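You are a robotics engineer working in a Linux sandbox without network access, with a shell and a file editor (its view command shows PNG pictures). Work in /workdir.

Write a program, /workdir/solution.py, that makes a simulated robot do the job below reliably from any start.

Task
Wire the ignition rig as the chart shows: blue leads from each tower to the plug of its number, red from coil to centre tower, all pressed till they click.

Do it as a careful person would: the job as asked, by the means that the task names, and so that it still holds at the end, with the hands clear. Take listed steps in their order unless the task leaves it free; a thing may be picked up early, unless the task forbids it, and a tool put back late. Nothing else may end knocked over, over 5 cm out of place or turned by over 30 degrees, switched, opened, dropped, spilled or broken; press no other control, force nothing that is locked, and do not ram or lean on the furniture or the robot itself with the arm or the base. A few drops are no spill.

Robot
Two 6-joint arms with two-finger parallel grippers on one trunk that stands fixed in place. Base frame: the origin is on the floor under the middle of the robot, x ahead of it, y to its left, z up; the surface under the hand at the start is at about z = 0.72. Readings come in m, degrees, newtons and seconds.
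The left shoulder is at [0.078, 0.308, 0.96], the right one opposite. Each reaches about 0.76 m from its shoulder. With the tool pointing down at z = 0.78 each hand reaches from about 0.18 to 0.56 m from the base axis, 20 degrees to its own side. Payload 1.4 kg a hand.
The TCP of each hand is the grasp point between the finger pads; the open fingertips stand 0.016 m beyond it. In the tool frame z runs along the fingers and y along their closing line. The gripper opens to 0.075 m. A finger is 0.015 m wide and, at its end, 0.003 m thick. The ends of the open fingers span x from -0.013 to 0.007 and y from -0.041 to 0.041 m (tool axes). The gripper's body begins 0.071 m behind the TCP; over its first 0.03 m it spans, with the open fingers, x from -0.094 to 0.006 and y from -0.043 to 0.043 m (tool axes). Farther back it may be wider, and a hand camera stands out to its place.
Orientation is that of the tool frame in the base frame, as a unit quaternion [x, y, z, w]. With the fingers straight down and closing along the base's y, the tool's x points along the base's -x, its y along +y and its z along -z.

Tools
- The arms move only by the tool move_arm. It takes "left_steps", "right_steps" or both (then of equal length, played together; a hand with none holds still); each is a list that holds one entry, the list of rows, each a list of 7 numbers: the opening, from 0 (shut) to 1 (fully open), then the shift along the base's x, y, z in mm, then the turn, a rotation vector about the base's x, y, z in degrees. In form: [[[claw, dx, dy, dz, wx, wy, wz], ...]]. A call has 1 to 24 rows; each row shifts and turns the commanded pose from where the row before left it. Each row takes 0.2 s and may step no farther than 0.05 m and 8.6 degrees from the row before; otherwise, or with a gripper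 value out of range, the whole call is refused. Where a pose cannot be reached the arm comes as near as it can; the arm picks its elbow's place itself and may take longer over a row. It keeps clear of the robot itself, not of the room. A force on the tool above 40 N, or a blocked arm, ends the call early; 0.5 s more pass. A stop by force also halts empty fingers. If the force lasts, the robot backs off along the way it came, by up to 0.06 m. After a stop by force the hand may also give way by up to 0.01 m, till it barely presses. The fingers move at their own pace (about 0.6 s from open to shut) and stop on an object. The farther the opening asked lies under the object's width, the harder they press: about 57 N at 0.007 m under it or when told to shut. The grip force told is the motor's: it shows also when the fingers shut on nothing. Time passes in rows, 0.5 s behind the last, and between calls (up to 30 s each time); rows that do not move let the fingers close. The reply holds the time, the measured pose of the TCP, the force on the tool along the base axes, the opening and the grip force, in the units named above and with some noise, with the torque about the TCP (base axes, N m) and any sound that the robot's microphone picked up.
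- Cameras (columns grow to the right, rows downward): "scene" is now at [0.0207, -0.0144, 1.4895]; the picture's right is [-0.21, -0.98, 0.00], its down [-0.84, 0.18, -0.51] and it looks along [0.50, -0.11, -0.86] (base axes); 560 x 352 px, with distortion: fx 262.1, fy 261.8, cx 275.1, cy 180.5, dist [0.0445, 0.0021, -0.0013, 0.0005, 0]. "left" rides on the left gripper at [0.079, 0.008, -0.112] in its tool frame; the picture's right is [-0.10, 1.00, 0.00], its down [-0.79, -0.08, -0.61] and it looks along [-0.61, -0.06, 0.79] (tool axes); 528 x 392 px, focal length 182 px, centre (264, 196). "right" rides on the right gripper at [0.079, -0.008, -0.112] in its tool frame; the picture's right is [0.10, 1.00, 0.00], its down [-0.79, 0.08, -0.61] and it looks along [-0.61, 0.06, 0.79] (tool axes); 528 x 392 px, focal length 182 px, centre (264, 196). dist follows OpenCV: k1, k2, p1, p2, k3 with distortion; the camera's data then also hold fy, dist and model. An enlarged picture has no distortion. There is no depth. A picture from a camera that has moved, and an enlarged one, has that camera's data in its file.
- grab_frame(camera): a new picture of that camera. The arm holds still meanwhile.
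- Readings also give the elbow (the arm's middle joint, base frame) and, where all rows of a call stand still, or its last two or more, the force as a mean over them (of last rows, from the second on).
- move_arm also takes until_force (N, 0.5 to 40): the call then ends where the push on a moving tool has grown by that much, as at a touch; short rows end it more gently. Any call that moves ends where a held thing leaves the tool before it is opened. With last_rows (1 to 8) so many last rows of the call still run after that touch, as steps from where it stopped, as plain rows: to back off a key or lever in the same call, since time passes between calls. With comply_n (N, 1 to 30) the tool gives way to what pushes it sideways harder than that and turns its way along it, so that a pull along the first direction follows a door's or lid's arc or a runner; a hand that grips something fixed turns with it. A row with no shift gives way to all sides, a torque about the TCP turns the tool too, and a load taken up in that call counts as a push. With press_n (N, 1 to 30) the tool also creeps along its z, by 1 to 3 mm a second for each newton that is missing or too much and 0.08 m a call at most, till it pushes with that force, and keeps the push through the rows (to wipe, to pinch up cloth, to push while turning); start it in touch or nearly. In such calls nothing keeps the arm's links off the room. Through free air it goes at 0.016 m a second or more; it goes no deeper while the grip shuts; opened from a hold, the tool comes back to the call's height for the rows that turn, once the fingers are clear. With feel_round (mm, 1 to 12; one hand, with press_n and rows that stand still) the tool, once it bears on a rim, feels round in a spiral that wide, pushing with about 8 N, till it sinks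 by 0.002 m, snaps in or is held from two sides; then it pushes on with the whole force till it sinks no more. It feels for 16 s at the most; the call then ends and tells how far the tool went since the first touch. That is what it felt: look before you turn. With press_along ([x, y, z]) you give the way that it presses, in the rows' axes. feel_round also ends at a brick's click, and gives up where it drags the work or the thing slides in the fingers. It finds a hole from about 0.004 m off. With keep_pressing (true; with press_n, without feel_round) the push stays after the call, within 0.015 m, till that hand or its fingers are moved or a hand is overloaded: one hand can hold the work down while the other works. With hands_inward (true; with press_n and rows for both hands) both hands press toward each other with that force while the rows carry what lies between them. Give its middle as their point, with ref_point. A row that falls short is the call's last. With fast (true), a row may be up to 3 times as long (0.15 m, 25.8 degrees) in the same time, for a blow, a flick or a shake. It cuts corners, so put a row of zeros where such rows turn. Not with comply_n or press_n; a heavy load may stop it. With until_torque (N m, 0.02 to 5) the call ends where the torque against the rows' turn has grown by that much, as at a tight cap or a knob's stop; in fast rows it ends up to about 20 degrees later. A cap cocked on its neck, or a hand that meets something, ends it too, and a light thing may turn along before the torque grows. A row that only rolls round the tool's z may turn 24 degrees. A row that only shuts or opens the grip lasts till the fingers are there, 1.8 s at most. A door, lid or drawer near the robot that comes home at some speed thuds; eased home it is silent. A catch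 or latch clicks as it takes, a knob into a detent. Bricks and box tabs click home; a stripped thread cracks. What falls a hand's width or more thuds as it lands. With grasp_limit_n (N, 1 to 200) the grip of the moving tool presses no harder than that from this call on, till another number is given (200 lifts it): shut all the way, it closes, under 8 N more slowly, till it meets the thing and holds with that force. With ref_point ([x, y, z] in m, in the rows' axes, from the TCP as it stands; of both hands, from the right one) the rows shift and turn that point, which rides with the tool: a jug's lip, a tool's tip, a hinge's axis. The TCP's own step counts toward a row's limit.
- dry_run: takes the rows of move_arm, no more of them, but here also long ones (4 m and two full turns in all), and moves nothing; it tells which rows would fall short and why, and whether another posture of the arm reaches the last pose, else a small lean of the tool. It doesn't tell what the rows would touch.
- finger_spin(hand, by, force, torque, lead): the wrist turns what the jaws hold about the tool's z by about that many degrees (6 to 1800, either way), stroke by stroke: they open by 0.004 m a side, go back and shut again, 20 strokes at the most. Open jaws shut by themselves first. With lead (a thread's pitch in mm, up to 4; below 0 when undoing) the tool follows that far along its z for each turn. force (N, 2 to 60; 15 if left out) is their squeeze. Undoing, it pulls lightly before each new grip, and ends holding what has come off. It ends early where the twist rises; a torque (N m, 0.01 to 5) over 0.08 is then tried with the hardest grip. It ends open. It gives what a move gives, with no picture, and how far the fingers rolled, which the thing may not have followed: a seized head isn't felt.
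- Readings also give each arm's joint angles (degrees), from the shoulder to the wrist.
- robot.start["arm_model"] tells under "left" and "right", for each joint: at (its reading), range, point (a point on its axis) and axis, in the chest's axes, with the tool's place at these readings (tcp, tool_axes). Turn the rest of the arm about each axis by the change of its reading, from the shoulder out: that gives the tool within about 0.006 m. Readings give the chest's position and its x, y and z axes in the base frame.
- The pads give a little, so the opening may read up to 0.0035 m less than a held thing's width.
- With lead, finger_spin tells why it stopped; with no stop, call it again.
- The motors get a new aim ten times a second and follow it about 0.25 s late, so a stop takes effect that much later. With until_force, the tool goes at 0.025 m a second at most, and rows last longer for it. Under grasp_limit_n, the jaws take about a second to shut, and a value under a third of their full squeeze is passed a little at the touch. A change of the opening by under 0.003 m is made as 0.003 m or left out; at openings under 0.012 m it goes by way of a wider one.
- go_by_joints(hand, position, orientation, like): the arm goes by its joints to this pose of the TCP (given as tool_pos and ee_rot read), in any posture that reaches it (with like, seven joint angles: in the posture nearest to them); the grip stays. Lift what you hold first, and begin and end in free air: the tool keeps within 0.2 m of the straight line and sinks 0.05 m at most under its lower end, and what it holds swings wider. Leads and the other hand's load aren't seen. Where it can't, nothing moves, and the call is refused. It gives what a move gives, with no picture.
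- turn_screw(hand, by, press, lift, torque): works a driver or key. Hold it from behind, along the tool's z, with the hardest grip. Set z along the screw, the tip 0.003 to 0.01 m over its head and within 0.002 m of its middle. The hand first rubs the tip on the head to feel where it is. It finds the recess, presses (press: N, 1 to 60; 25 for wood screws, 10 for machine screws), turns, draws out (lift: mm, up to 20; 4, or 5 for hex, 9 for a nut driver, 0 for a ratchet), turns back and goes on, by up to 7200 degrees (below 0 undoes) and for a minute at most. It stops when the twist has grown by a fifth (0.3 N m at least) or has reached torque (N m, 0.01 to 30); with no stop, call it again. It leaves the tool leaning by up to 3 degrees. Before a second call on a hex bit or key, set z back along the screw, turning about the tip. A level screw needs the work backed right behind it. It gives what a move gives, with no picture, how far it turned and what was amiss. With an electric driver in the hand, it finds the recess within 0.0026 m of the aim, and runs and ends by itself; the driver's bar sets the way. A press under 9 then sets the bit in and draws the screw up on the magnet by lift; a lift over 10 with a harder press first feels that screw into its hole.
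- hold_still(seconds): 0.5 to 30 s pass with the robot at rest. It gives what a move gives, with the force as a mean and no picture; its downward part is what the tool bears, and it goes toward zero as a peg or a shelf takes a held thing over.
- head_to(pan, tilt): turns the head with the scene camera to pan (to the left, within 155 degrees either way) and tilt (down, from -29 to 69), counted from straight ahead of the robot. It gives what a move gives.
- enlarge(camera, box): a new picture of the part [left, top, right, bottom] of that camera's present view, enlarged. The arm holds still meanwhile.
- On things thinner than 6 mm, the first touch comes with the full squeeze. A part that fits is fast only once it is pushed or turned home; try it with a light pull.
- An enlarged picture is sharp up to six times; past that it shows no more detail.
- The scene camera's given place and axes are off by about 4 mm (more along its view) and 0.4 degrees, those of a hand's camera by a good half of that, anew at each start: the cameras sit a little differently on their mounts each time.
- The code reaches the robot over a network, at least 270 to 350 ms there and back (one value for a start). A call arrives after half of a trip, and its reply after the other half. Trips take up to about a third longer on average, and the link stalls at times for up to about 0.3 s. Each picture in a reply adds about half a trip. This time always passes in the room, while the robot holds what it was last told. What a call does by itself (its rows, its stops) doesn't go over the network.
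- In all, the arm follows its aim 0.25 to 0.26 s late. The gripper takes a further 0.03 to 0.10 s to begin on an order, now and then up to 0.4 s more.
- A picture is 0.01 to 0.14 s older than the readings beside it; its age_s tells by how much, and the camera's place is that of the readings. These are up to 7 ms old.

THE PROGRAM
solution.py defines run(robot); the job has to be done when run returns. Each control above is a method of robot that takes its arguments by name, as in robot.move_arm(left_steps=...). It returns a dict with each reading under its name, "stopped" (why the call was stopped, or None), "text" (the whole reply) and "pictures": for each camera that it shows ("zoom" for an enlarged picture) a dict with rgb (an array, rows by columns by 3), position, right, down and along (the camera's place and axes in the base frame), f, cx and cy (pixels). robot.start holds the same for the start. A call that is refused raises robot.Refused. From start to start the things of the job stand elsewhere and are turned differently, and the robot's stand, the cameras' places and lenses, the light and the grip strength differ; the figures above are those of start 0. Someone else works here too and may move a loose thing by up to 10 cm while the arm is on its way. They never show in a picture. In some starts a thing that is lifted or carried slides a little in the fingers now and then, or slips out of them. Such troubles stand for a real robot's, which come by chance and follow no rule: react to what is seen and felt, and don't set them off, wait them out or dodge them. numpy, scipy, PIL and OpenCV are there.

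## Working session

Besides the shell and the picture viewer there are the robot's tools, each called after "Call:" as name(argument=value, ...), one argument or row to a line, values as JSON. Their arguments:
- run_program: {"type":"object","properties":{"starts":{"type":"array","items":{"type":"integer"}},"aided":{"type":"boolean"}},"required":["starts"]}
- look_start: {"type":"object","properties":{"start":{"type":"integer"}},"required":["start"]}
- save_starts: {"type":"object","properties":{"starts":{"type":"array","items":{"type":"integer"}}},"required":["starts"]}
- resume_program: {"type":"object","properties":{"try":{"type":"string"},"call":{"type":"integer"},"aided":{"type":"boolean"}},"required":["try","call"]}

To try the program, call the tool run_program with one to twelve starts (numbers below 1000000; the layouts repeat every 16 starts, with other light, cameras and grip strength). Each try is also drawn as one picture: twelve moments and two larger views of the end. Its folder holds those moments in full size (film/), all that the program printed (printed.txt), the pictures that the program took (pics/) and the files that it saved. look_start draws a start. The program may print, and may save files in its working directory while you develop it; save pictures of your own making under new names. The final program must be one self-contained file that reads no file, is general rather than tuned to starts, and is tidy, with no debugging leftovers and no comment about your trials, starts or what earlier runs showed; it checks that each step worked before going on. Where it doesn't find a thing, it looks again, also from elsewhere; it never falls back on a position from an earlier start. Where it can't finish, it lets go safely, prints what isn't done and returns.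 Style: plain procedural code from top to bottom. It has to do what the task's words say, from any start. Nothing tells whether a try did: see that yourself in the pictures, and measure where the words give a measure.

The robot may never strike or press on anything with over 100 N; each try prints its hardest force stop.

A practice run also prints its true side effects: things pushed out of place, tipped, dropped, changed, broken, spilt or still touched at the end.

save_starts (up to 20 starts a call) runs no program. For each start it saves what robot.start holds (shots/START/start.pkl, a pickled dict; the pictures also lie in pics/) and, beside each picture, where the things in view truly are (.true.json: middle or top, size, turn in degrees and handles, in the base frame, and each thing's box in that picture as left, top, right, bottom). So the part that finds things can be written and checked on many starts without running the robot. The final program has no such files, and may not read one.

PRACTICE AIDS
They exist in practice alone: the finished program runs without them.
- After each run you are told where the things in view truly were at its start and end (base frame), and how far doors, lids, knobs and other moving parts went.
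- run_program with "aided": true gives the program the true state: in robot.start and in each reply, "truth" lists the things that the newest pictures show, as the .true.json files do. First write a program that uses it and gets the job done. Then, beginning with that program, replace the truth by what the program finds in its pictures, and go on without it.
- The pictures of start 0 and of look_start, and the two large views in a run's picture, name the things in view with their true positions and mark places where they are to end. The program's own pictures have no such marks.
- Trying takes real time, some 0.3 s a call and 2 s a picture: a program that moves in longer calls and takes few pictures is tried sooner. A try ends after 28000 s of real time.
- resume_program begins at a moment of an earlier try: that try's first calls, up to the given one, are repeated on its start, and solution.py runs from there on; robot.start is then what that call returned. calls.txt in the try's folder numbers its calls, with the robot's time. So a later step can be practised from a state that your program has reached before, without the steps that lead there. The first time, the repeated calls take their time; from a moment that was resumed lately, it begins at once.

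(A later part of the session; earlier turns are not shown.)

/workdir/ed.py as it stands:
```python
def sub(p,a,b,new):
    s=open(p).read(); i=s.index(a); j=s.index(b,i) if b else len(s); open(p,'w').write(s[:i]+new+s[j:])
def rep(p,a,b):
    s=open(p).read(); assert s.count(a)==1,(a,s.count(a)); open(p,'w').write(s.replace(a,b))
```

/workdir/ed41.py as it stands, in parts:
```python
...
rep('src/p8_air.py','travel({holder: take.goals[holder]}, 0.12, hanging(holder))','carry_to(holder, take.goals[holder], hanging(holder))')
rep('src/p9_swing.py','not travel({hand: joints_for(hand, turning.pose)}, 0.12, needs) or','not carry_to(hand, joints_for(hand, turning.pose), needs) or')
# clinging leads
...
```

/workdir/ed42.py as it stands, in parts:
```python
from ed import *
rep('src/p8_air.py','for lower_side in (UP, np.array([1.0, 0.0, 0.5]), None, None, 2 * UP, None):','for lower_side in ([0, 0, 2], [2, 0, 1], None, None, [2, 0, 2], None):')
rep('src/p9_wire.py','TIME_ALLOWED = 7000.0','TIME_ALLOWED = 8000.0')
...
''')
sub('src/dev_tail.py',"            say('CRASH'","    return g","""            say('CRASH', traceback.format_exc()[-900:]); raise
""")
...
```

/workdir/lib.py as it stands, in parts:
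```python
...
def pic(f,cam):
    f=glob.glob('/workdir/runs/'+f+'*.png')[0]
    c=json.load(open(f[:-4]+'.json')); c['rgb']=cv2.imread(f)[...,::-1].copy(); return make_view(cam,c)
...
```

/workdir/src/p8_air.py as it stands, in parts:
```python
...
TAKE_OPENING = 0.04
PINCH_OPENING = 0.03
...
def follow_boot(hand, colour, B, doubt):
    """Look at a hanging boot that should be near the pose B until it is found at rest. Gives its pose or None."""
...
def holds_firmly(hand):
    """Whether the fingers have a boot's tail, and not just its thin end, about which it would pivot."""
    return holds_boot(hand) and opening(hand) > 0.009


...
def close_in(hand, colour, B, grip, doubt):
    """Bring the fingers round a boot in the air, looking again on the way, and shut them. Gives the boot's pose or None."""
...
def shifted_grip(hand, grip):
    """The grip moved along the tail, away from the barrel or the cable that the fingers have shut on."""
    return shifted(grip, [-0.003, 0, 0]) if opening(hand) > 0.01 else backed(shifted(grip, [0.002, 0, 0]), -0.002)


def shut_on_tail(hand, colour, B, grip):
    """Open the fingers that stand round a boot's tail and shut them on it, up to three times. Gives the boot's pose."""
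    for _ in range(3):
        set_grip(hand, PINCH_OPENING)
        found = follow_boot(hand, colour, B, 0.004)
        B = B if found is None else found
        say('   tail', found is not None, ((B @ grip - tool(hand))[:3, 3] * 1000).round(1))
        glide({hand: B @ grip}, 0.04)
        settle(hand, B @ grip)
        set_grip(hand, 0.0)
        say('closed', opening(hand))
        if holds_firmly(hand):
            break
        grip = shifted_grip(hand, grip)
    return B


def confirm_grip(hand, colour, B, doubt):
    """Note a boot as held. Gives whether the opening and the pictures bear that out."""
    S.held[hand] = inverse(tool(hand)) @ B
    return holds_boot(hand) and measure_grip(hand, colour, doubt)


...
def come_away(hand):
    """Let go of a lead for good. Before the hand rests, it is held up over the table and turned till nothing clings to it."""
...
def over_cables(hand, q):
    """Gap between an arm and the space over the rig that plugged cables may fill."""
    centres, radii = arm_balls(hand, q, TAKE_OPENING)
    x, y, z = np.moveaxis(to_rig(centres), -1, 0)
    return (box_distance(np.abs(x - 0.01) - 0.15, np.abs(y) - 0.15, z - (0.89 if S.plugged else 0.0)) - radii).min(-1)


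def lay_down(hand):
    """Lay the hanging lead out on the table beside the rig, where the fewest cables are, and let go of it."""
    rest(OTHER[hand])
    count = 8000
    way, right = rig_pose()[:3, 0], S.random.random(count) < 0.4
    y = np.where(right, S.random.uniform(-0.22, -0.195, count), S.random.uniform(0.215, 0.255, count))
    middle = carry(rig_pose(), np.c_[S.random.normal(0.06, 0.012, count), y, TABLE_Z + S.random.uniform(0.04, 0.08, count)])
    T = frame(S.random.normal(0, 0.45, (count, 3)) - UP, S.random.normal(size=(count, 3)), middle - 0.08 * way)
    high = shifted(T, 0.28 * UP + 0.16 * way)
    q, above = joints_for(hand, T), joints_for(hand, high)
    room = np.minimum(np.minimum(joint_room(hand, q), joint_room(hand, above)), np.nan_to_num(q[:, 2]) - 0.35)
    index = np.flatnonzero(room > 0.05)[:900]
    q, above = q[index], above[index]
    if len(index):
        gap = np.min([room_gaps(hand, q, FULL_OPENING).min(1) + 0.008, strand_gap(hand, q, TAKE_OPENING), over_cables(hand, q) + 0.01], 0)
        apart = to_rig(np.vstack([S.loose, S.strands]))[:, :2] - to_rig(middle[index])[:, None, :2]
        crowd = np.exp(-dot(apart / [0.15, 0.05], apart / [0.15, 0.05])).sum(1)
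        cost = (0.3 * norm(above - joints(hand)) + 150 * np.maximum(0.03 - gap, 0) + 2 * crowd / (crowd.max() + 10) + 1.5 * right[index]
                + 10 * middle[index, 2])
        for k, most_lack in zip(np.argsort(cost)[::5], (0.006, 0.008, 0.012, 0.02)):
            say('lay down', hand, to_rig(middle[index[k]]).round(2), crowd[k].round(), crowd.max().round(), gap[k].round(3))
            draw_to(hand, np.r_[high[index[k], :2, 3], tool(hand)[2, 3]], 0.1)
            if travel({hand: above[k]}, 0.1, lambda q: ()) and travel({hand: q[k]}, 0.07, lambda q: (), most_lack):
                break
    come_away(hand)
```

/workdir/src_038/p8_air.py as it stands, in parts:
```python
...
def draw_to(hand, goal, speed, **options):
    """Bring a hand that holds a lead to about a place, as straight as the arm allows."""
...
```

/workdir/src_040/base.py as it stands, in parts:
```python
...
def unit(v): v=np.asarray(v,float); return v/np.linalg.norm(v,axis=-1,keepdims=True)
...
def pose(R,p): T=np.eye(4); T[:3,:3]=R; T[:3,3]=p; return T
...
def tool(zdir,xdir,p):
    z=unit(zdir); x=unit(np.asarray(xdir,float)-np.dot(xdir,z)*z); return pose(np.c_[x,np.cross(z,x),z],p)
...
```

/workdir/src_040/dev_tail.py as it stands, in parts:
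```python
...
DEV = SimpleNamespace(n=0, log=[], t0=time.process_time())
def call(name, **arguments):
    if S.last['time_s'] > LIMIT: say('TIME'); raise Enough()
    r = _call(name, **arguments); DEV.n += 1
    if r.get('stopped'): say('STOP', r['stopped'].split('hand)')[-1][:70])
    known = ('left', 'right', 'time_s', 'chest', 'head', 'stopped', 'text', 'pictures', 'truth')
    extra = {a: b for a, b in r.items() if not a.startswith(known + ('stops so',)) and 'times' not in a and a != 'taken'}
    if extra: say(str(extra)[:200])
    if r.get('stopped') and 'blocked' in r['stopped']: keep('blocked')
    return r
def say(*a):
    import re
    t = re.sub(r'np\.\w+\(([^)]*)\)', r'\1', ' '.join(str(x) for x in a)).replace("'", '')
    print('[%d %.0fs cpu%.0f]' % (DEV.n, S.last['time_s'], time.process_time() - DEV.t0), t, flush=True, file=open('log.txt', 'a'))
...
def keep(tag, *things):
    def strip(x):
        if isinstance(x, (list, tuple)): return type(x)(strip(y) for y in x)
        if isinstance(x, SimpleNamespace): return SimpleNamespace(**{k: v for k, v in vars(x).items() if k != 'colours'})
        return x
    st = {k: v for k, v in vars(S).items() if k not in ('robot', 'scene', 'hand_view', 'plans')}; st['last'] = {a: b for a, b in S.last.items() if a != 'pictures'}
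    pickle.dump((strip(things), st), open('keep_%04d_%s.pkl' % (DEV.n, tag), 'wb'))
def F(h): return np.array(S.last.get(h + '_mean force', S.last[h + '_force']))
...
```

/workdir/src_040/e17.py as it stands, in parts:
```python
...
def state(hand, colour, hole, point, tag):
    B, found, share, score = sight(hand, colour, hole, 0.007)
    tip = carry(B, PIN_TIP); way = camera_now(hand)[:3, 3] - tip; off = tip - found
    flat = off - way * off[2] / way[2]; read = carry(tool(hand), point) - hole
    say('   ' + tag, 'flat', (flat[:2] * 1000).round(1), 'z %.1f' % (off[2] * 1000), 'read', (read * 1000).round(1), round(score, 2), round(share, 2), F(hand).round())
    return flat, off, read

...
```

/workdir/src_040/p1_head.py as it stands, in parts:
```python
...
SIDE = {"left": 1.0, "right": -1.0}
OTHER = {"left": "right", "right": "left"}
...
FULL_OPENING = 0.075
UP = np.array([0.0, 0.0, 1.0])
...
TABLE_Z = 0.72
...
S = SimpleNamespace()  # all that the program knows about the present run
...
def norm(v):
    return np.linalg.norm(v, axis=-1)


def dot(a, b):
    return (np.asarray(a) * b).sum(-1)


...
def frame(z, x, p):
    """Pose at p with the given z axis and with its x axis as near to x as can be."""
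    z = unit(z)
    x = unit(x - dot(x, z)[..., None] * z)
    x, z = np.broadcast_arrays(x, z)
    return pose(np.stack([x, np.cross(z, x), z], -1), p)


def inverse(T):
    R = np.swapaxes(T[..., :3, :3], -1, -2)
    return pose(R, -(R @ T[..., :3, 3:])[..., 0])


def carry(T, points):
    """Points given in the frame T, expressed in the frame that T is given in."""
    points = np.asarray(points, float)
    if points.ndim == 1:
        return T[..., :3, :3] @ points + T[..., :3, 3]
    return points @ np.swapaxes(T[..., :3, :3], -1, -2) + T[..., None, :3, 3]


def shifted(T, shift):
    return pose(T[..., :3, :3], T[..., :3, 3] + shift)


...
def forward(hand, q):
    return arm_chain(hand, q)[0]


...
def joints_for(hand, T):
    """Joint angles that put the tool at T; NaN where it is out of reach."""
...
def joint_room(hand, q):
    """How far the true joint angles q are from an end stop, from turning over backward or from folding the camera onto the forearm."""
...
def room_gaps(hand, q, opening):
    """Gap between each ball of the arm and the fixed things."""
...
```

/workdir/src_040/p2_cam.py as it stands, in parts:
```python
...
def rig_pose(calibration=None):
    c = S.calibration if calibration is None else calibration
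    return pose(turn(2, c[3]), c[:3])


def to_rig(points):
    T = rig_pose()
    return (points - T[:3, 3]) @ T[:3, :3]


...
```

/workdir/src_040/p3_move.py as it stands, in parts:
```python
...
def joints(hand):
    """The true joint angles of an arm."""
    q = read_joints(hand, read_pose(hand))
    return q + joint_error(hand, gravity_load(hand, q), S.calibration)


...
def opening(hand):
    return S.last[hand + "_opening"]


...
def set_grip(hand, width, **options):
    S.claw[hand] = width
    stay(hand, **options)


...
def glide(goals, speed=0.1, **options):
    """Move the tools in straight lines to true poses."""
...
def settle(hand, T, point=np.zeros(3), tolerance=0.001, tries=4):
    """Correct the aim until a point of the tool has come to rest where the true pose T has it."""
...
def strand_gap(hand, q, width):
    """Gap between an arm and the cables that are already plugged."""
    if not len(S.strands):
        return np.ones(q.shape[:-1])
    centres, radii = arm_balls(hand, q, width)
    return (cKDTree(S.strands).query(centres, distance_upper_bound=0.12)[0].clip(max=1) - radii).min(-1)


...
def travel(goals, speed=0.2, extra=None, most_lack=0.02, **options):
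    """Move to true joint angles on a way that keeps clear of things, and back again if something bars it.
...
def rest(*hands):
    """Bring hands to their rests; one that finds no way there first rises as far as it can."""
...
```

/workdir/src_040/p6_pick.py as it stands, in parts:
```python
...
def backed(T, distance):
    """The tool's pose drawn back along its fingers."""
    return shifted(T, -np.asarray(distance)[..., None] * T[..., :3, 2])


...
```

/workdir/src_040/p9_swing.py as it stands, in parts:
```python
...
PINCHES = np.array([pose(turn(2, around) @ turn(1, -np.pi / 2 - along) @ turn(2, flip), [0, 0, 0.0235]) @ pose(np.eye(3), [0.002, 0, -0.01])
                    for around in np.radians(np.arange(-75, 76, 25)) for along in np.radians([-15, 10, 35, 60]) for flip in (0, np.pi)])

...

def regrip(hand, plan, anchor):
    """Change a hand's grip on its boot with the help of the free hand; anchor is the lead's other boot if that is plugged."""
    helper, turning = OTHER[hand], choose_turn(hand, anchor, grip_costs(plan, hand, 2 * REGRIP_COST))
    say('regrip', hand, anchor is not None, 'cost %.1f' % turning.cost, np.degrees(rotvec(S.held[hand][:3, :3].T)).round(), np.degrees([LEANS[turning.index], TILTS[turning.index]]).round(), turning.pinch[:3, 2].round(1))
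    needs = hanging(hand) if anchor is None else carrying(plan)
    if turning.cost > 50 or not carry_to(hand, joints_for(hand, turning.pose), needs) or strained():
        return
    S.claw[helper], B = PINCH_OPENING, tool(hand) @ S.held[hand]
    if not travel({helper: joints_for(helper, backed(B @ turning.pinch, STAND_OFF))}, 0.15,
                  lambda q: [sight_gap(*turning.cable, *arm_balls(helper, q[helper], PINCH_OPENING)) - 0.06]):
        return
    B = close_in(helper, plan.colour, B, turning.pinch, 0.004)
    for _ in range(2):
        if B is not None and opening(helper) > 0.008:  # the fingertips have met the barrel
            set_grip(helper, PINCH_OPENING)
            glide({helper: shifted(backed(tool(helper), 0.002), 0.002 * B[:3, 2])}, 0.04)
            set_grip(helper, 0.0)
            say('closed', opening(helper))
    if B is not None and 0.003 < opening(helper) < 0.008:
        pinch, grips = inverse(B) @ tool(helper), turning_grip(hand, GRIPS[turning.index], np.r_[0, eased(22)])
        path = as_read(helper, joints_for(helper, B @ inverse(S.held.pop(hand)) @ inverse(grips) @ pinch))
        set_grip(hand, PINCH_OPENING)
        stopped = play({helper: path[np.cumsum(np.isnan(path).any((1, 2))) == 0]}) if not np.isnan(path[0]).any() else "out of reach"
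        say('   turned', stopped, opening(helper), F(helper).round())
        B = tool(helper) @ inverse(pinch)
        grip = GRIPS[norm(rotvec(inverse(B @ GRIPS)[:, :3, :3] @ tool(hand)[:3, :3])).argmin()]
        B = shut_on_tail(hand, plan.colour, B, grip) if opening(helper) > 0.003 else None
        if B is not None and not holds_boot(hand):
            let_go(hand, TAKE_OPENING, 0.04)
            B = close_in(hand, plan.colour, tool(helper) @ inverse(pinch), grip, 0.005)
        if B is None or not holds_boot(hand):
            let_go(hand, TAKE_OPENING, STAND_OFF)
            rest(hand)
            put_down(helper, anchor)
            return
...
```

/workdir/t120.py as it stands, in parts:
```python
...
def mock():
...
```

```bash
cd /workdir; cat src/p1_head.py
```

```text
"""Wire the ignition rig: six blue leads from tower to plug, the red one from coil to centre tower.

For each lead one hand lifts it off the bench by its cable. The other hand takes a dangling boot
along its pin, the first hand then takes the second boot likewise, and each hand presses its boot
into its socket. Lengths are in metres and angles in radians unless said otherwise.
"""
from itertools import combinations, permutations
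from types import SimpleNamespace

import cv2
import numpy as np
from scipy import ndimage
from scipy.optimize import least_squares
from scipy.spatial import cKDTree
from scipy.spatial.transform import Rotation

cv2.setNumThreads(1)

# ---------------------------------------------------------------- the robot

SIDE = {"left": 1.0, "right": -1.0}
OTHER = {"left": "right", "right": "left"}
JOINT_LOW = np.radians([-100, -88, 22, -88, 2, -118])
JOINT_HIGH = np.radians([100, 118, 170, 88, 178, 118])
TCP_FROM_WRIST = np.array([0.044, 0.0, 0.1663])
FULL_OPENING = 0.075
UP = np.array([0.0, 0.0, 1.0])
# Balls that wrap a finger: x, y (outward from its pad), z, radius.
FINGER_BALLS = np.array([
    [0.001, 0.0015, 0.0125, 0.0037], [-0.004, 0.0015, 0.0125, 0.0037],
    [0.001, 0.003, 0.004, 0.005], [-0.008, 0.003, 0.004, 0.005],
    [0.000, 0.004, -0.007, 0.007], [-0.013, 0.004, -0.007, 0.007],
    [-0.002, 0.006, -0.021, 0.009], [-0.020, 0.006, -0.021, 0.009],
    [-0.005, 0.009, -0.038, 0.012], [-0.033, 0.009, -0.038, 0.012],
    [-0.008, 0.012, -0.058, 0.015], [-0.041, 0.012, -0.058, 0.015], [-0.074, 0.012, -0.062, 0.015]])
# Balls that wrap the gripper's body, its motors, the camera and its bracket (tool frame).
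HAND_BALLS = np.array(
    [[x, y, -0.085, 0.018] for x in (-0.009, -0.044, -0.079) for y in (-0.028, 0.0, 0.028)]
    + [[-0.044, 0.0, z, 0.034] for z in (-0.115, -0.145, -0.175)]
    + [[0.088, 0.0, -0.123, 0.021], [0.052, 0.0, -0.126, 0.013], [0.018, 0.0, -0.126, 0.013]])

# ---------------------------------------------------------------- the bench, in the rig's frame
# The origin is on the floor under the cap's middle and x points at the coil.

TABLE_Z = 0.72
SOCKETS = {"centre tower": (0.0, 0.0, 0.845), "coil": (0.118, 0.0, 0.833)}
for _place, _number in enumerate((1, 4, 2, 5, 3, 6)):  # the firing order, clockwise
    _angle = np.radians(-30 - 60 * _place)
    SOCKETS["tower %d" % _number] = (0.042 * np.cos(_angle), 0.042 * np.sin(_angle), 0.825)
    SOCKETS["plug %d" % _number] = (0.075 - 0.075 * ((_number - 1) % 3), -0.12 if _number < 4 else 0.12, 0.789)
SOCKETS = {name: np.array(place) for name, place in SOCKETS.items()}
COLOURS = ("blue", "red")
# The leads whose cables stay on one side come first, and those that cross the rig last.
JOBS = [(("coil", "centre tower"), "red") if n == 0 else (("tower %d" % n, "plug %d" % n), "blue") for n in (1, 2, 5, 6, 0, 3, 4)]
RACK_HOLES = np.array([[x, y, 0.742] for x in (-0.109, 0.211)
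                       for y in (0.301, 0.263, 0.225, 0.187, -0.187, -0.225, -0.263)])
LANDMARKS = np.vstack([list(SOCKETS.values()), RACK_HOLES])
TABLE = (-0.167, 0.55, -0.335, 1.3)
# Boxes (x from, x to, y from, y to, top) and upright cylinders (x, y, radius, top).
BOXES = np.array([
    TABLE + (TABLE_Z,), (-0.12, 0.152, -0.15, 0.15, 0.728),
    (-0.112, 0.098, 0.098, 0.142, 0.762), (-0.112, 0.098, -0.142, -0.098, 0.762),
    (-0.122, -0.096, 0.171, 0.317, 0.742), (0.198, 0.224, 0.171, 0.317, 0.742),
    (-0.122, -0.096, -0.279, -0.171, 0.742), (0.198, 0.224, -0.279, -0.171, 0.742),
    (-0.092, -0.05, -0.02, 0.02, 0.765),
    (-0.12, 0.18, 0.355, 0.48, 0.725), (-0.11, 0.17, 0.37, 0.47, 0.76),
    (-0.14, 0.18, 0.5, 1.3, 0.85), (0.19, 0.55, 0.45, 1.3, 0.93), (0.27, 0.55, 0.47, 1.3, 1.1)])
CYLINDERS = np.array([(0.0, 0.0, 0.06, 0.798), (0.0, 0.0, 0.045, 0.806), (0.118, 0.0, 0.027, 0.812)]
                     + [(x, y, 0.0095, z) for x, y, z in SOCKETS.values()])
CHART_LEAN = 0.22
CHART_HEIGHT = 0.34

S = SimpleNamespace()  # all that the program knows about the present run


# ---------------------------------------------------------------- geometry

def unit(v):
    v = np.asarray(v, float)
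    return v / np.maximum(np.linalg.norm(v, axis=-1, keepdims=True), 1e-12)


def norm(v):
    return np.linalg.norm(v, axis=-1)


def dot(a, b):
    return (np.asarray(a) * b).sum(-1)


def turn(axis, angle):
    """Rotation matrices about the coordinate axis 0, 1 or 2."""
    angle = np.asarray(angle, float)
    i, j = (axis + 1) % 3, (axis + 2) % 3
    R = np.zeros(angle.shape + (3, 3))
    R[..., axis, axis] = 1
    R[..., i, i] = R[..., j, j] = np.cos(angle)
    R[..., j, i] = np.sin(angle)
    R[..., i, j] = -R[..., j, i]
    return R


def rotation(vector):
    return Rotation.from_rotvec(vector).as_matrix()


def rotvec(R):
    return Rotation.from_matrix(R).as_rotvec()


def pose(R, p):
    R, p = np.asarray(R, float), np.asarray(p, float)
    T = np.zeros(np.broadcast_shapes(R.shape[:-2], p.shape[:-1]) + (4, 4))
    T[..., :3, :3], T[..., :3, 3], T[..., 3, 3] = R, p, 1
    return T


def frame(z, x, p):
    """Pose at p with the given z axis and with its x axis as near to x as can be."""
    z = unit(z)
    x = unit(x - dot(x, z)[..., None] * z)
    x, z = np.broadcast_arrays(x, z)
    return pose(np.stack([x, np.cross(z, x), z], -1), p)


def inverse(T):
    R = np.swapaxes(T[..., :3, :3], -1, -2)
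    return pose(R, -(R @ T[..., :3, 3:])[..., 0])


def carry(T, points):
    """Points given in the frame T, expressed in the frame that T is given in."""
    points = np.asarray(points, float)
    if points.ndim == 1:
        return T[..., :3, :3] @ points + T[..., :3, 3]
    return points @ np.swapaxes(T[..., :3, :3], -1, -2) + T[..., None, :3, 3]


def shifted(T, shift):
    return pose(T[..., :3, :3], T[..., :3, 3] + shift)


def nudge(six):
    return pose(rotation(six[3:]), six[:3])


def heading(angle):
    return np.stack([np.cos(angle), np.sin(angle), np.zeros_like(angle)], -1)


def arm_chain(hand, q):
    """Tool pose, and the places of shoulder, elbow, wrist and wrist motor, for joint angles q."""
    s = SIDE[hand]
    R = turn(2, -s * q[..., 0])
    shoulder = np.array([0.06, 0.3 * s, 0.96]) + R @ [0.02, 0, 0]
    R = R @ turn(1, q[..., 1])
    elbow = shoulder + R @ [0, 0, 0.264]
    R = R @ turn(1, q[..., 2] - np.pi / 2)
    wrist = elbow + R @ [0.245, 0, 0.06]
    R = R @ turn(1, q[..., 3])
    centre = wrist + R @ [0.074, 0, 0]
    motor = centre + R @ [0, 0, 0.05]
    R = R @ turn(2, s * (q[..., 4] - np.pi / 2)) @ turn(0, -s * q[..., 5]) @ turn(1, np.pi / 2)
    return pose(R, centre + R @ TCP_FROM_WRIST), shoulder, elbow, wrist, motor


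def forward(hand, q):
    return arm_chain(hand, q)[0]


def gravity_load(hand, q):
    """Rough torques (N m) that the arm's own weight puts on its joints."""
    T, _, elbow, wrist, motor = arm_chain(hand, q[..., None, :] + 1e-4 * np.eye(7, 6))
    energy = 9.8 * (1.25 * elbow + 0.7 * wrist + 0.35 * motor + carry(T, [-0.024, 0, -0.12]))[..., 2]
    return (energy[..., 6:] - energy[..., :6]) / 1e-4


def joints_for(hand, T):
    """Joint angles that put the tool at T; NaN where it is out of reach."""
    s = SIDE[hand]
    R = T[..., :3, :3]
    w = T[..., :3, 3] - R @ TCP_FROM_WRIST - [0.06, 0.3 * s, 0.96]
    bearing = np.arctan2(w[..., 1], w[..., 0])
    M = turn(2, -bearing) @ R @ turn(1, -np.pi / 2)
    yaw = np.arcsin(np.clip(M[..., 1, 0], -1, 1))
    pitch = np.arctan2(-M[..., 2, 0], M[..., 0, 0])
    roll = np.arctan2(-M[..., 1, 2], M[..., 1, 1])
    out = np.hypot(w[..., 0], w[..., 1]) - 0.02 - 0.074 * np.cos(pitch)
    up = w[..., 2] + 0.074 * np.sin(pitch)
    upper, fore = 0.264, np.hypot(0.245, 0.06)
    c = (out ** 2 + up ** 2 - upper ** 2 - fore ** 2) / (2 * upper * fore)
    bend = np.arccos(np.where(np.abs(c) <= 1, c, np.nan))
    q2 = np.arctan2(out, up) - np.arctan2(fore * np.sin(bend), upper + fore * np.cos(bend))
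    q3 = bend + np.arctan2(0.06, 0.245)
    return np.stack([-s * bearing, q2, q3, pitch - q2 - q3 + np.pi / 2, np.pi / 2 + s * yaw, -s * roll], -1)


def joint_room(hand, q):
    """How far the true joint angles q are from an end stop, from turning over backward or from folding the camera onto the forearm."""
    read = q - S.calibration[OFFSETS[hand]]
    slope = read[..., 1] + read[..., 2]
    ahead = 0.264 * np.sin(read[..., 1]) + 0.245 * np.sin(slope) - 0.06 * np.cos(slope) + 0.074 * np.sin(slope + read[..., 3])
    unfolded = np.arccos(np.cos(q[..., 4]) * np.sin(q[..., 5])) - 0.34
    return np.nan_to_num(np.min([np.minimum(read - JOINT_LOW, JOINT_HIGH - read).min(-1), 4 * (ahead - 0.06), unfolded], 0), nan=-9.0)


# ---------------------------------------------------------------- clearances

def hand_balls(opening):
    finger = FINGER_BALLS + [0, opening / 2, 0, 0]
    return np.vstack([finger, finger * [1, -1, 1, 1], HAND_BALLS])


def arm_balls(hand, q, opening):
    """Centres and radii of balls that wrap hand and arm; the fingers come first."""
    T, shoulder, elbow, wrist, motor = arm_chain(hand, q)
    balls = hand_balls(opening)
    links = [motor, wrist] + [elbow + t * (wrist - elbow) for t in (0.75, 0.5, 0.25, 0.0)]
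    links += [shoulder + t * (elbow - shoulder) for t in (0.7, 0.4)]
    centres = np.concatenate([carry(T, balls[:, :3]), np.stack(links, -2)], -2)
    return centres, np.r_[balls[:, 3], 0.042, 0.048, 0.045, 0.045, 0.05, 0.06, 0.05, 0.05]


def body_balls(hand, q):
    """The balls of an arm without those of its fingers."""
    centres, radii = arm_balls(hand, q, 0.0)
    return centres[..., 2 * len(FINGER_BALLS):, :], radii[2 * len(FINGER_BALLS):]


def box_distance(dx, dy, dz):
    outside = np.sqrt(np.maximum(dx, 0) ** 2 + np.maximum(dy, 0) ** 2 + np.maximum(dz, 0) ** 2)
    return outside + np.minimum(np.maximum(np.maximum(dx, dy), dz), 0)


def bench_distance(points):
    """Signed distance from base-frame points to the bench and all that stands on it."""
    x, y, z = np.moveaxis(to_rig(points).astype(np.float32), -1, 0)
    d = np.full(x.shape, 1.0, np.float32)
    for x0, x1, y0, y1, top in BOXES.astype(np.float32):
        d = np.minimum(d, box_distance(np.maximum(x0 - x, x - x1), np.maximum(y0 - y, y - y1), z - top))
    near = (np.abs(x - 0.02) < 0.22) & (np.abs(y) < 0.22) & (z < 0.96)
    xn, yn, zn = x[near][:, None], y[near][:, None], z[near][:, None]
    posts = np.vstack([CYLINDERS] + [np.r_[SOCKETS[name][:2], 0.009, SOCKETS[name][2] + 0.025] for name in S.plugged])
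    radial = np.hypot(xn - posts[:, 0], yn - posts[:, 1]) - posts[:, 2]
    d[near] = np.minimum(d[near], box_distance(radial, -1.0, zn - posts[:, 3]).min(-1))
    cx, cy, yaw, half = S.chart
    ahead = (x - cx) * np.cos(yaw) + (y - cy) * np.sin(yaw)
    aside = (y - cy) * np.cos(yaw) - (x - cx) * np.sin(yaw)
    front = (z - TABLE_Z) * np.sin(CHART_LEAN) - ahead * np.cos(CHART_LEAN)
    return np.minimum(d, box_distance(front, np.abs(aside) - half, z - TABLE_Z - CHART_HEIGHT))


def trunk_distance(points):
    """Signed distance to the plate that carries the arms and to the camera's mast."""
    x, y, z = np.moveaxis(points, -1, 0)
    plate = box_distance(np.abs(x - 0.035) - 0.12, np.abs(y) - 0.41, np.abs(z - 0.86) - 0.04)
    return np.minimum(plate, np.hypot(x + 0.03, y) - 0.08)


def room_gaps(hand, q, opening):
    """Gap between each ball of the arm and the fixed things."""
    centres, radii = arm_balls(hand, q, opening)
    d = np.minimum(bench_distance(centres), trunk_distance(centres)) - radii
    d[..., -2:] = np.maximum(d[..., -2:], 0.05)
    own = norm(centres[..., :-8, None, :] - centres[..., None, -2:, :]).min(-1) - radii[:-8] - 0.045
    d[..., :-8] = np.minimum(d[..., :-8], own)
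    return d


def arms_gap(hand, q, opening, other_q, other_opening, leeway=0.0):
    """Smallest gap between the two arms, both where they are and where the robot reads them to be.

    Where the fingers are meant to meet, their tips count as thinner by the leeway.
    """
    gaps = []
    for part in (0, 1):
        a, ra = arm_balls(hand, q - part * S.calibration[OFFSETS[hand]], opening)
        b, rb = arm_balls(OTHER[hand], other_q - part * S.calibration[OFFSETS[OTHER[hand]]], other_opening)
        for radii in (ra, rb):
            radii[:2 * len(FINGER_BALLS)] -= leeway * (1 + 2 * part) * np.tile(1 + FINGER_BALLS[:, 2] / 0.08, 2)
        square = dot(a, a)[..., :, None] + dot(b, b)[..., None, :] - 2 * a @ np.swapaxes(b, -1, -2)
        gaps.append((np.sqrt(np.maximum(square, 0)) - ra[:, None] - rb).min((-1, -2)))
    return np.minimum(*gaps)


def sight_gap(eye, target, centres, radii):
    """By how much the balls miss the line of sight from eye to target."""
    eye, span = np.asarray(eye)[..., None, :], (np.asarray(target) - eye)[..., None, :]
    t = np.clip(dot(centres - eye, span) / dot(span, span), 0, 1)
    return (norm(centres - eye - t[..., None] * span) - radii).min(-1)
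```

```bash
cd /workdir
cat > ed43.py <<'E'
from ed import *
sub('src/p8_air.py','def shut_on_tail(','def confirm_grip(','''def shut_again(hand, colour, B, grip):
    """Open the fingers that stand round a boot, look at it anew and shut them at the grip. Gives the boot's pose."""
    set_grip(hand, PINCH_OPENING)
    found = follow_boot(hand, colour, B, 0.004)
    B = B if found is None else found
    say('   again', found is not None, ((B @ grip - tool(hand))[:3, 3] * 1000).round(1))
    glide({hand: B @ grip}, 0.04)
    settle(hand, B @ grip)
    set_grip(hand, 0.0)
    say('closed', opening(hand))
    return B


def shut_on_tail(hand, colour, B, grip):
    """Shut the fingers that stand round a boot's tail on it, up to three times. Gives the boot's pose."""
    for _ in range(3):
        B = shut_again(hand, colour, B, grip)
        if holds_firmly(hand):
            break
        grip = shifted_grip(hand, grip)
    return B


''')
s=open('src/p8_air.py').read()
s=s[:s.index('def lay_down(')]+'''def trailing_ways(hand, count):
    """Random ways to trail a lead out beside the rig, away from the table's edge: three postures, the place and the cost of each."""
    right = S.random.random(count) < 0.4
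    y = np.where(right, S.random.uniform(-0.215, -0.195, count), S.random.uniform(0.215, 0.255, count))
    middle = carry(rig_pose(), np.c_[S.random.normal(0.06, 0.01, count), y, TABLE_Z + S.random.uniform(0.04, 0.08, count)])
    way = rig_pose()[:3, 0] + np.outer(0.15 * right, rig_pose()[:3, 1])
    T = frame(S.random.normal(0, 0.45, (count, 3)) - UP, S.random.normal(size=(count, 3)), middle)
    last = -0.12 if hand in S.held else -0.08
    q = np.array([joints_for(hand, shifted(T, along * way + height * UP)) for along, height in ((0.08, 0.27), (last + 0.06, 0.15), (last, 0))])
    cost = 1.5 * right + 10 * middle[:, 2] + 0.3 * norm(q[0] - joints(hand))
    if hand in S.held:  # the cable should leave the tail toward where it trails
        cost = cost + 1.2 * dot((T @ S.held[hand])[:, :3, 0], unit(way - 0.4 * UP))
    index = np.flatnonzero(np.minimum(joint_room(hand, q), np.nan_to_num(q[..., 2]) - 0.35).min(0) > 0.05)[:900]
    return q[:, index], middle[index], cost[index]


def lay_down(hand):
    """Lay the hanging lead on the table, where the fewest cables are, and let go of it."""
    rest(OTHER[hand])
    (high, halfway, low), middle, cost = trailing_ways(hand, 12000)
    if len(cost):
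        gap = np.min([room_gaps(hand, low, FULL_OPENING).min(1) + 0.008, strand_gap(hand, low, TAKE_OPENING), over_cables(hand, low) + 0.01], 0)
        apart = (to_rig(np.vstack([S.loose, S.strands]))[:, :2] - to_rig(middle)[:, None, :2]) / [0.15, 0.05]
        crowd = np.exp(-dot(apart, apart)).sum(1)
        cost = cost + 150 * np.maximum(0.03 - gap, 0) + 2 * crowd / (crowd.max() + 10)
        for k, most_lack in zip(np.argsort(cost)[::5], (0.006, 0.008, 0.012, 0.02)):
            say('lay down', hand, to_rig(middle[k]).round(2), crowd[k].round(), crowd.max().round(), gap[k].round(3), len(cost))
            draw_to(hand, np.r_[forward(hand, high[k])[:2, 3], tool(hand)[2, 3]], 0.1)
            if travel({hand: high[k]}, 0.1, lambda q: ()) and all(travel({hand: q[k]}, 0.07, lambda q: (), most_lack) for q in (halfway, low)):
                break
    come_away(hand)
'''
open('src/p8_air.py','w').write(s)
rep('src/p9_swing.py','np.radians([-15, 10, 35, 60])','np.radians([8, 20, 35, 55])')
sub('src/p9_swing.py','    B = close_in(helper, plan.colour, B, turning.pinch, 0.004)','        pinch, grips = inverse(B)','''    B = pinch_pin(helper, plan.colour, B, turning.pinch)
    if B is not None:
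''')
rep('src/p9_swing.py','def regrip(','''def holds_pin(hand):
    return 0.003 < opening(hand) < 0.008


def pinch_pin(hand, colour, B, pinch):
    """Pinch the pin of a held boot, again where the fingertips meet the barrel or slide off. Gives the boot's pose, or None."""
    B = close_in(hand, colour, B, pinch, 0.004)
    for _ in range(2):
        if B is not None and not holds_pin(hand):
            back, along_pin = (0.002, 0.002) if opening(hand) > 0.006 else (-0.0025, -0.001)
            pinch = shifted(backed(pinch, back), along_pin * UP)
            B = shut_again(hand, colour, B, pinch)
    return B if holds_pin(hand) else None


def regrip(''')
rep('src/p9_swing.py','if opening(helper) > 0.003 else None','if holds_pin(helper) else None')
rep('src/dev_tail.py',"    if r.get('stopped') and 'blocked' in r['stopped']: keep('blocked')","""    if r.get('stopped') and 'blocked' in r['stopped']: keep('blocked')
    if r.get('stopped') and 'limit' in r['stopped'] and min(tool(h)[2, 3] for h in SIDE) > 0.93:
        last = S.last; pic = S.robot.grab_frame(camera='scene'); DEV.n += 1; keep('stop', pic['pictures']['scene']['rgb'], r['text'], getattr(S, 'trail', None)); say('air stop', F('left').round(), F('right').round())""")
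E
cat ed.py; python3 ed43.py; sed -n '/^def regrip/,/^def put_down/p' src/p9_swing.py; cat src/e14.py src/e19.py src/e20.py src/e21.py; cat t120.py t123.py
```

```text
def sub(p,a,b,new):
    s=open(p).read(); i=s.index(a); j=s.index(b,i) if b else len(s); open(p,'w').write(s[:i]+new+s[j:])
def rep(p,a,b):
    s=open(p).read(); assert s.count(a)==1,(a,s.count(a)); open(p,'w').write(s.replace(a,b))
def regrip(hand, plan, anchor):
    """Change a hand's grip on its boot with the help of the free hand; anchor is the lead's other boot if that is plugged."""
    helper, turning = OTHER[hand], choose_turn(hand, anchor, grip_costs(plan, hand, 2 * REGRIP_COST))
    say('regrip', hand, anchor is not None, 'cost %.1f' % turning.cost, np.degrees(rotvec(S.held[hand][:3, :3].T)).round(), np.degrees([LEANS[turning.index], TILTS[turning.index]]).round(), turning.pinch[:3, 2].round(1))
    needs = hanging(hand) if anchor is None else carrying(plan)
    if turning.cost > 50 or not carry_to(hand, joints_for(hand, turning.pose), needs) or strained():
        return
    S.claw[helper], B = PINCH_OPENING, tool(hand) @ S.held[hand]
    if not travel({helper: joints_for(helper, backed(B @ turning.pinch, STAND_OFF))}, 0.15,
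                  lambda q: [sight_gap(*turning.cable, *arm_balls(helper, q[helper], PINCH_OPENING)) - 0.06]):
        return
    B = pinch_pin(helper, plan.colour, B, turning.pinch)
    if B is not None:
        pinch, grips = inverse(B) @ tool(helper), turning_grip(hand, GRIPS[turning.index], np.r_[0, eased(22)])
        path = as_read(helper, joints_for(helper, B @ inverse(S.held.pop(hand)) @ inverse(grips) @ pinch))
        set_grip(hand, PINCH_OPENING)
        stopped = play({helper: path[np.cumsum(np.isnan(path).any((1, 2))) == 0]}) if not np.isnan(path[0]).any() else "out of reach"
        say('   turned', stopped, opening(helper), F(helper).round())
        B = tool(helper) @ inverse(pinch)
        grip = GRIPS[norm(rotvec(inverse(B @ GRIPS)[:, :3, :3] @ tool(hand)[:3, :3])).argmin()]
        B = shut_on_tail(hand, plan.colour, B, grip) if holds_pin(helper) else None
        if B is not None and not holds_boot(hand):
            let_go(hand, TAKE_OPENING, 0.04)
            B = close_in(hand, plan.colour, tool(helper) @ inverse(pinch), grip, 0.005)
        if B is None or not holds_boot(hand):
            let_go(hand, TAKE_OPENING, STAND_OFF)
            rest(hand)
            put_down(helper, anchor)
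            return
        S.held[hand] = inverse(tool(hand)) @ B
    let_go(helper, PINCH_OPENING, STAND_OFF)
    travel({helper: S.rest[helper]}, extra=lambda q: [sight_gap(*turning.cable, *arm_balls(helper, q[helper], PINCH_OPENING)) - 0.06])
    measure_grip(hand, plan.colour, 0.003)
    say('regripped', np.degrees(rotvec(S.held[hand][:3, :3].T)).round(), opening(hand))


def put_down(hand, anchor):
ONE = False
LIMIT = 5600
ONE = False
LIMIT = 850
_choose_take = choose_take
def choose_take(holder, boots, points, grip_cost, guess_cost):
    if (holder in S.held) == (len(S.plugged) < 2):
        grip_cost = np.where(np.abs(LEANS) > 1.35, 1.5 - 0.5 * np.abs(LEANS), 3 + grip_cost)
    return _choose_take(holder, boots, points, grip_cost, guess_cost)
LIMIT = 800
def wire_all():
    for n in range(1, 7):
        name = 'tower %d' % n
        out = socket_place(name) - socket_place('centre tower')
        S.plugged[name] = seated(name, np.arctan2(out[1], out[0]))
    say('JOB', JOBS[-1][0])
    if not wire(*JOBS[-1]):
        say('JOB FAILED'); free_hands()
    for n in range(1, 7): del S.plugged['tower %d' % n]
    inspect()
    press_loose()
LIMIT = 800
_clear = clear_sockets
def clear_sockets():
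    if len(S.plugged) == 2:
        inspect()
        for name in list(S.plugged):
            B = S.plugged.pop(name)
            costs = np.vstack([seating_costs(hand, name, GRIPS) for hand in SIDE]) + tail_costs(name)
            S.plugged[name] = B
            change = min(np.radians([-70, 70]), key=lambda c: arc_costs(costs, tail_heading(B), c).min())
            swivel(name, change)
            inspect()
    _clear()
# offline smoke test with a mock robot: drag_aside on rig keeps
from lib import *
import lib
os.environ['SAY']='1'
def mock():
    def call(name,**a):
        last=dict(S.last); last['stopped']=None
        for h in SIDE:
            if h+'_steps' in a:
                T=read_pose(h).copy()
                for r in a[h+'_steps'][0]:
                    T=pose(rotation(np.radians(r[4:]))@T[:3,:3],T[:3,3]+np.array(r[1:4])/1000)
                    last[h+'_opening']=max(r[0]*FULL_OPENING,0.0046)
                last[h+'_tool_pos']=T[:3,3]; last[h+'_ee_rot']=Rotation.from_matrix(T[:3,:3]).as_quat()
        take_readings(last); return last
    lib.call=call
    for k,v in dict(plans={},unclicked=[],seen_before=np.zeros((0,3))).items():
        if not hasattr(S,k): setattr(S,k,v)
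if __name__=='__main__':
  ims=[];lab=[]
  for a in sys.argv[1:]:
    r,s,n=a.split(':')
    f=min(glob.glob(f'runs/{r}_start{s}/keep_*_rig.pkl'),key=lambda f:abs(int(f.split('keep_')[1][:4])-int(n)))
    views,lines=kept(f); mock()
    lib.survey=lambda *a: views; lib.look=lambda *a: views[0]
    t=time.time(); views,lines,covered=inspect(); print(a,covered,round(time.time()-t,1))
    got={}
    lib.keep=lambda tag,*th: got.__setitem__(tag,th)
    for name in covered[:1]:
        t=time.time(); print(' ->',drag_aside(views,name),round(time.time()-t,1))
        if 'drag' in got:
            _,found,T=got['drag']
            for v in views[:3]:
                im=draw_lines(v,[l for c,l in found]); 
                for p in (project(v,carry(T,FINGERTIPS)) if T is not None else []): cv2.circle(im,tuple(p.astype(int)),2,(0,255,0),-1)
                c=project(v,socket_place(name)).astype(int); im=cv2.getRectSubPix(im,(200,200),(float(c[0]),float(c[1])))
                ims.append((255*(cv2.resize(im,(330,330),interpolation=cv2.INTER_CUBIC)/255.)**0.7).astype(np.uint8)); lab.append(a+name)
  sheet(ims,3,labels=lab)
from t120 import *
import traceback
os.environ['SAY']='1'
for a in sys.argv[1:]:
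    r,s,n=a.split(':')
    near=lambda tag:min(glob.glob(f'runs/{r}_start{s}/keep_*_{tag}.pkl'),key=lambda f:abs(int(f.split('keep_')[1][:4])-int(n)))
    pv=[v for v in kept(near('pick'))[0] if v.camera=='scene'][0]
    views=kept(near('pick'))[0]; mock(); S.scene=pv; S.hand_view=make_view('left',dict(json.load(open('start0/pics/000_left.json')),rgb=cv2.imread('start0/pics/000_left.png')))
    lib.survey=lambda *a: views; lib.look=lambda *a: pv if a[0]=='scene' else views[0]
    print('==',a,list(S.plugged))
    t=time.time()
    try:
        job=next_job(); print(job,round(time.time()-t,1))
        h=cable_holder(); print(h, raise_lead(h), round(time.time()-t,1))
        print(len(views_of_lead(h,tool(h)[:3,3]-0.08*UP)),round(time.time()-t,1))
        print(lies_in_the_way(job[0],np.zeros((0,3))+tool(h)[:3,3]))
        make_plan(*job)
        lay_down(h); print(round(time.time()-t,1))
    except Exception: traceback.print_exc()
```

```bash
cd /workdir; python3 - <<'E'
from ed import *
rep('src/p9_swing.py','if holds_pin(helper) else None\n        if B is not None and not holds_boot','if opening(helper) > 0.003 else None\n        if B is not None and not holds_boot')
E
cat > t138.py <<'E'
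from t120 import *
import traceback
os.environ['SAY']='1'
lib.come_away=lambda h: print('   end', to_rig(tool(h)[:3,3]).round(3), 'z axis', tool(h)[:3,2].round(2), 'tail', (-(tool(h)@S.held[h])[:3,0]).round(2) if h in S.held else None)
n=0
for s in range(84,96):
    done=set()
    for f in sorted(glob.glob(f'runs/040_start{s}/ck_*.pkl')):
        state(f[5:-4]); 
        if len(S.held)==1 and tool(list(S.held)[0])[2,3]>1.15 and list(S.held)[0] not in done:
            h=list(S.held)[0]; done.add(h); mock(); print(s,f[-8:-4],h,rig_pose()[:2,3].round(2)); t=time.time(); lay_down(h); print('   %.1f s'%(time.time()-t))
E
python3 t138.py 2>&1 | cut -c1-150
```

```text
84 0110 right [0.4  0.21]
lay down right [ 0.05 -0.2   0.78] 81.0 84.0 0.006 4
   end [-0.074 -0.213  0.784] z axis [ 0.5   0.8  -0.34] tail [-0.61  0.78 -0.11]
   0.1 s
84 1110 left [0.4  0.21]
lay down left [0.06 0.22 0.77] 0.0 81.0 -0.003 504
   end [-0.061  0.223  0.77 ] z axis [-0.04  0.44 -0.9 ] tail [ 0.41  0.91 -0.07]
   0.1 s
85 0107 left [ 0.43 -0.08]
lay down left [0.08 0.22 0.79] 94.0 127.0 0.03 563
   end [-0.041  0.224  0.785] z axis [ 0.5  -0.65 -0.57] tail [0.79 0.61 0.04]
   0.1 s
85 0307 right [ 0.43 -0.08]
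lay down right [ 0.05 -0.2   0.79] 36.0 90.0 0.047 391
   end [-0.072 -0.215  0.79 ] z axis [ 0.5   0.36 -0.79] tail [0.92 0.1  0.37]
   0.1 s
86 0126 left [ 0.47 -0.18]
lay down left [0.07 0.22 0.78] 137.0 191.0 0.033 181
   end [-0.05   0.22   0.778] z axis [ 0.71 -0.41 -0.57] tail [0.96 0.11 0.24]
   0.1 s
86 0338 right [ 0.47 -0.18]
lay down right [ 0.06 -0.21  0.76] 46.0 133.0 0.033 287
   end [-0.065 -0.227  0.761] z axis [ 0.65  0.07 -0.76] tail [0.98 0.08 0.18]
   0.1 s
87 0115 left [ 0.47 -0.13]
lay down left [0.06 0.22 0.78] 185.0 224.0 0.032 241
   end [-0.064  0.22   0.78 ] z axis [ 0.62 -0.27 -0.73] tail [0.97 0.22 0.13]
   0.1 s
87 0296 right [ 0.47 -0.13]
lay down right [ 0.06 -0.2   0.77] 90.0 217.0 0.035 281
   end [-0.059 -0.216  0.77 ] z axis [ 0.65 -0.14 -0.75] tail [ 0.79 -0.33  0.52]
   0.1 s
88 0102 left [ 0.42 -0.08]
lay down left [0.06 0.22 0.77] 171.0 222.0 0.03 587
   end [-0.055  0.216  0.766] z axis [ 0.49 -0.39 -0.78] tail [ 0.77 -0.56  0.31]
   0.1 s
88 0290 right [ 0.42 -0.08]
lay down right [ 0.04 -0.2   0.79] 68.0 199.0 0.032 497
   end [-0.075 -0.219  0.785] z axis [ 0.46  0.23 -0.86] tail [0.94 0.35 0.07]
   0.1 s
89 0114 right [ 0.42 -0.02]
lay down right [ 0.06 -0.2   0.77] 170.0 202.0 0.033 433
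   end [-0.065 -0.216  0.772] z axis [ 0.53  0.33 -0.78] tail [0.98 0.01 0.22]
   0.1 s
89 1252 left [ 0.42 -0.02]
lay down left [0.07 0.25 0.78] 11.0 48.0 0.031 659
   end [-0.047  0.248  0.784] z axis [ 0.58 -0.23 -0.78] tail [0.35 0.87 0.35]
   0.1 s
90 0282 right [ 0.38 -0.14]
lay down right [0.06 0.22 0.77] 86.0 100.0 0.032 691
   end [-0.063  0.218  0.773] z axis [ 0.64  0.39 -0.66] tail [0.71 0.5  0.49]
   0.2 s
90 0814 left [ 0.38 -0.14]
lay down left [0.07 0.22 0.79] 22.0 50.0 0.034 617
   end [-0.049  0.22   0.787] z axis [ 0.25 -0.76 -0.6 ] tail [ 0.98 -0.04  0.18]
   0.1 s
91 0110 left [ 0.42 -0.09]
lay down left [0.06 0.22 0.79] 117.0 175.0 0.031 511
   end [-0.064  0.219  0.793] z axis [ 0.47 -0.51 -0.72] tail [ 0.95  0.29 -0.1 ]
   0.1 s
91 0628 right [ 0.42 -0.09]
lay down right [ 0.07 -0.2   0.78] 46.0 88.0 0.039 502
   end [-0.054 -0.222  0.777] z axis [ 0.49  0.1  -0.86] tail [1.   0.06 0.01]
   0.1 s
92 0110 left [ 0.43 -0.1 ]
lay down left [0.07 0.22 0.79] 7.0 56.0 0.036 454
   end [-0.051  0.217  0.789] z axis [ 0.49 -0.39 -0.78] tail [ 0.9   0.36 -0.26]
   0.1 s
92 0966 right [ 0.43 -0.1 ]
lay down right [ 0.05 -0.21  0.76] 85.0 90.0 0.031 519
   end [-0.067 -0.229  0.76 ] z axis [ 0.43 -0.09 -0.9 ] tail [ 0.99 -0.08  0.12]
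   0.1 s
93 0123 left [ 0.42 -0.13]
lay down left [0.07 0.22 0.76] 82.0 96.0 0.032 484
   end [-0.051  0.217  0.764] z axis [ 0.72  0.03 -0.69] tail [ 0.78 -0.28  0.56]
   0.1 s
93 0525 right [ 0.42 -0.13]
lay down right [ 0.06 -0.21  0.77] 41.0 95.0 0.033 481
   end [-0.055 -0.226  0.766] z axis [ 0.54  0.39 -0.75] tail [0.6  0.08 0.8 ]
   0.1 s
94 0359 left [ 0.38 -0.09]
lay down left [0.06 0.23 0.77] 173.0 180.0 0.032 714
   end [-0.055  0.228  0.772] z axis [ 0.39 -0.24 -0.89] tail [0.97 0.19 0.17]
   0.1 s
94 0626 right [ 0.38 -0.09]
lay down right [ 0.06 -0.21  0.77] 113.0 171.0 0.033 650
   end [-0.058 -0.227  0.769] z axis [ 0.31  0.44 -0.84] tail [0.88 0.46 0.1 ]
   0.1 s
95 0128 left [ 0.42 -0.09]
lay down left [0.05 0.25 0.76] 124.0 147.0 0.033 454
   end [-0.067  0.251  0.76 ] z axis [ 0.64 -0.08 -0.76] tail [ 0.98 -0.15  0.14]
   0.1 s
95 0299 right [ 0.42 -0.09]
lay down right [ 0.06 -0.2   0.76] 122.0 138.0 0.031 512
   end [-0.058 -0.214  0.763] z axis [ 0.45  0.37 -0.81] tail [0.86 0.47 0.19]
   0.1 s
```

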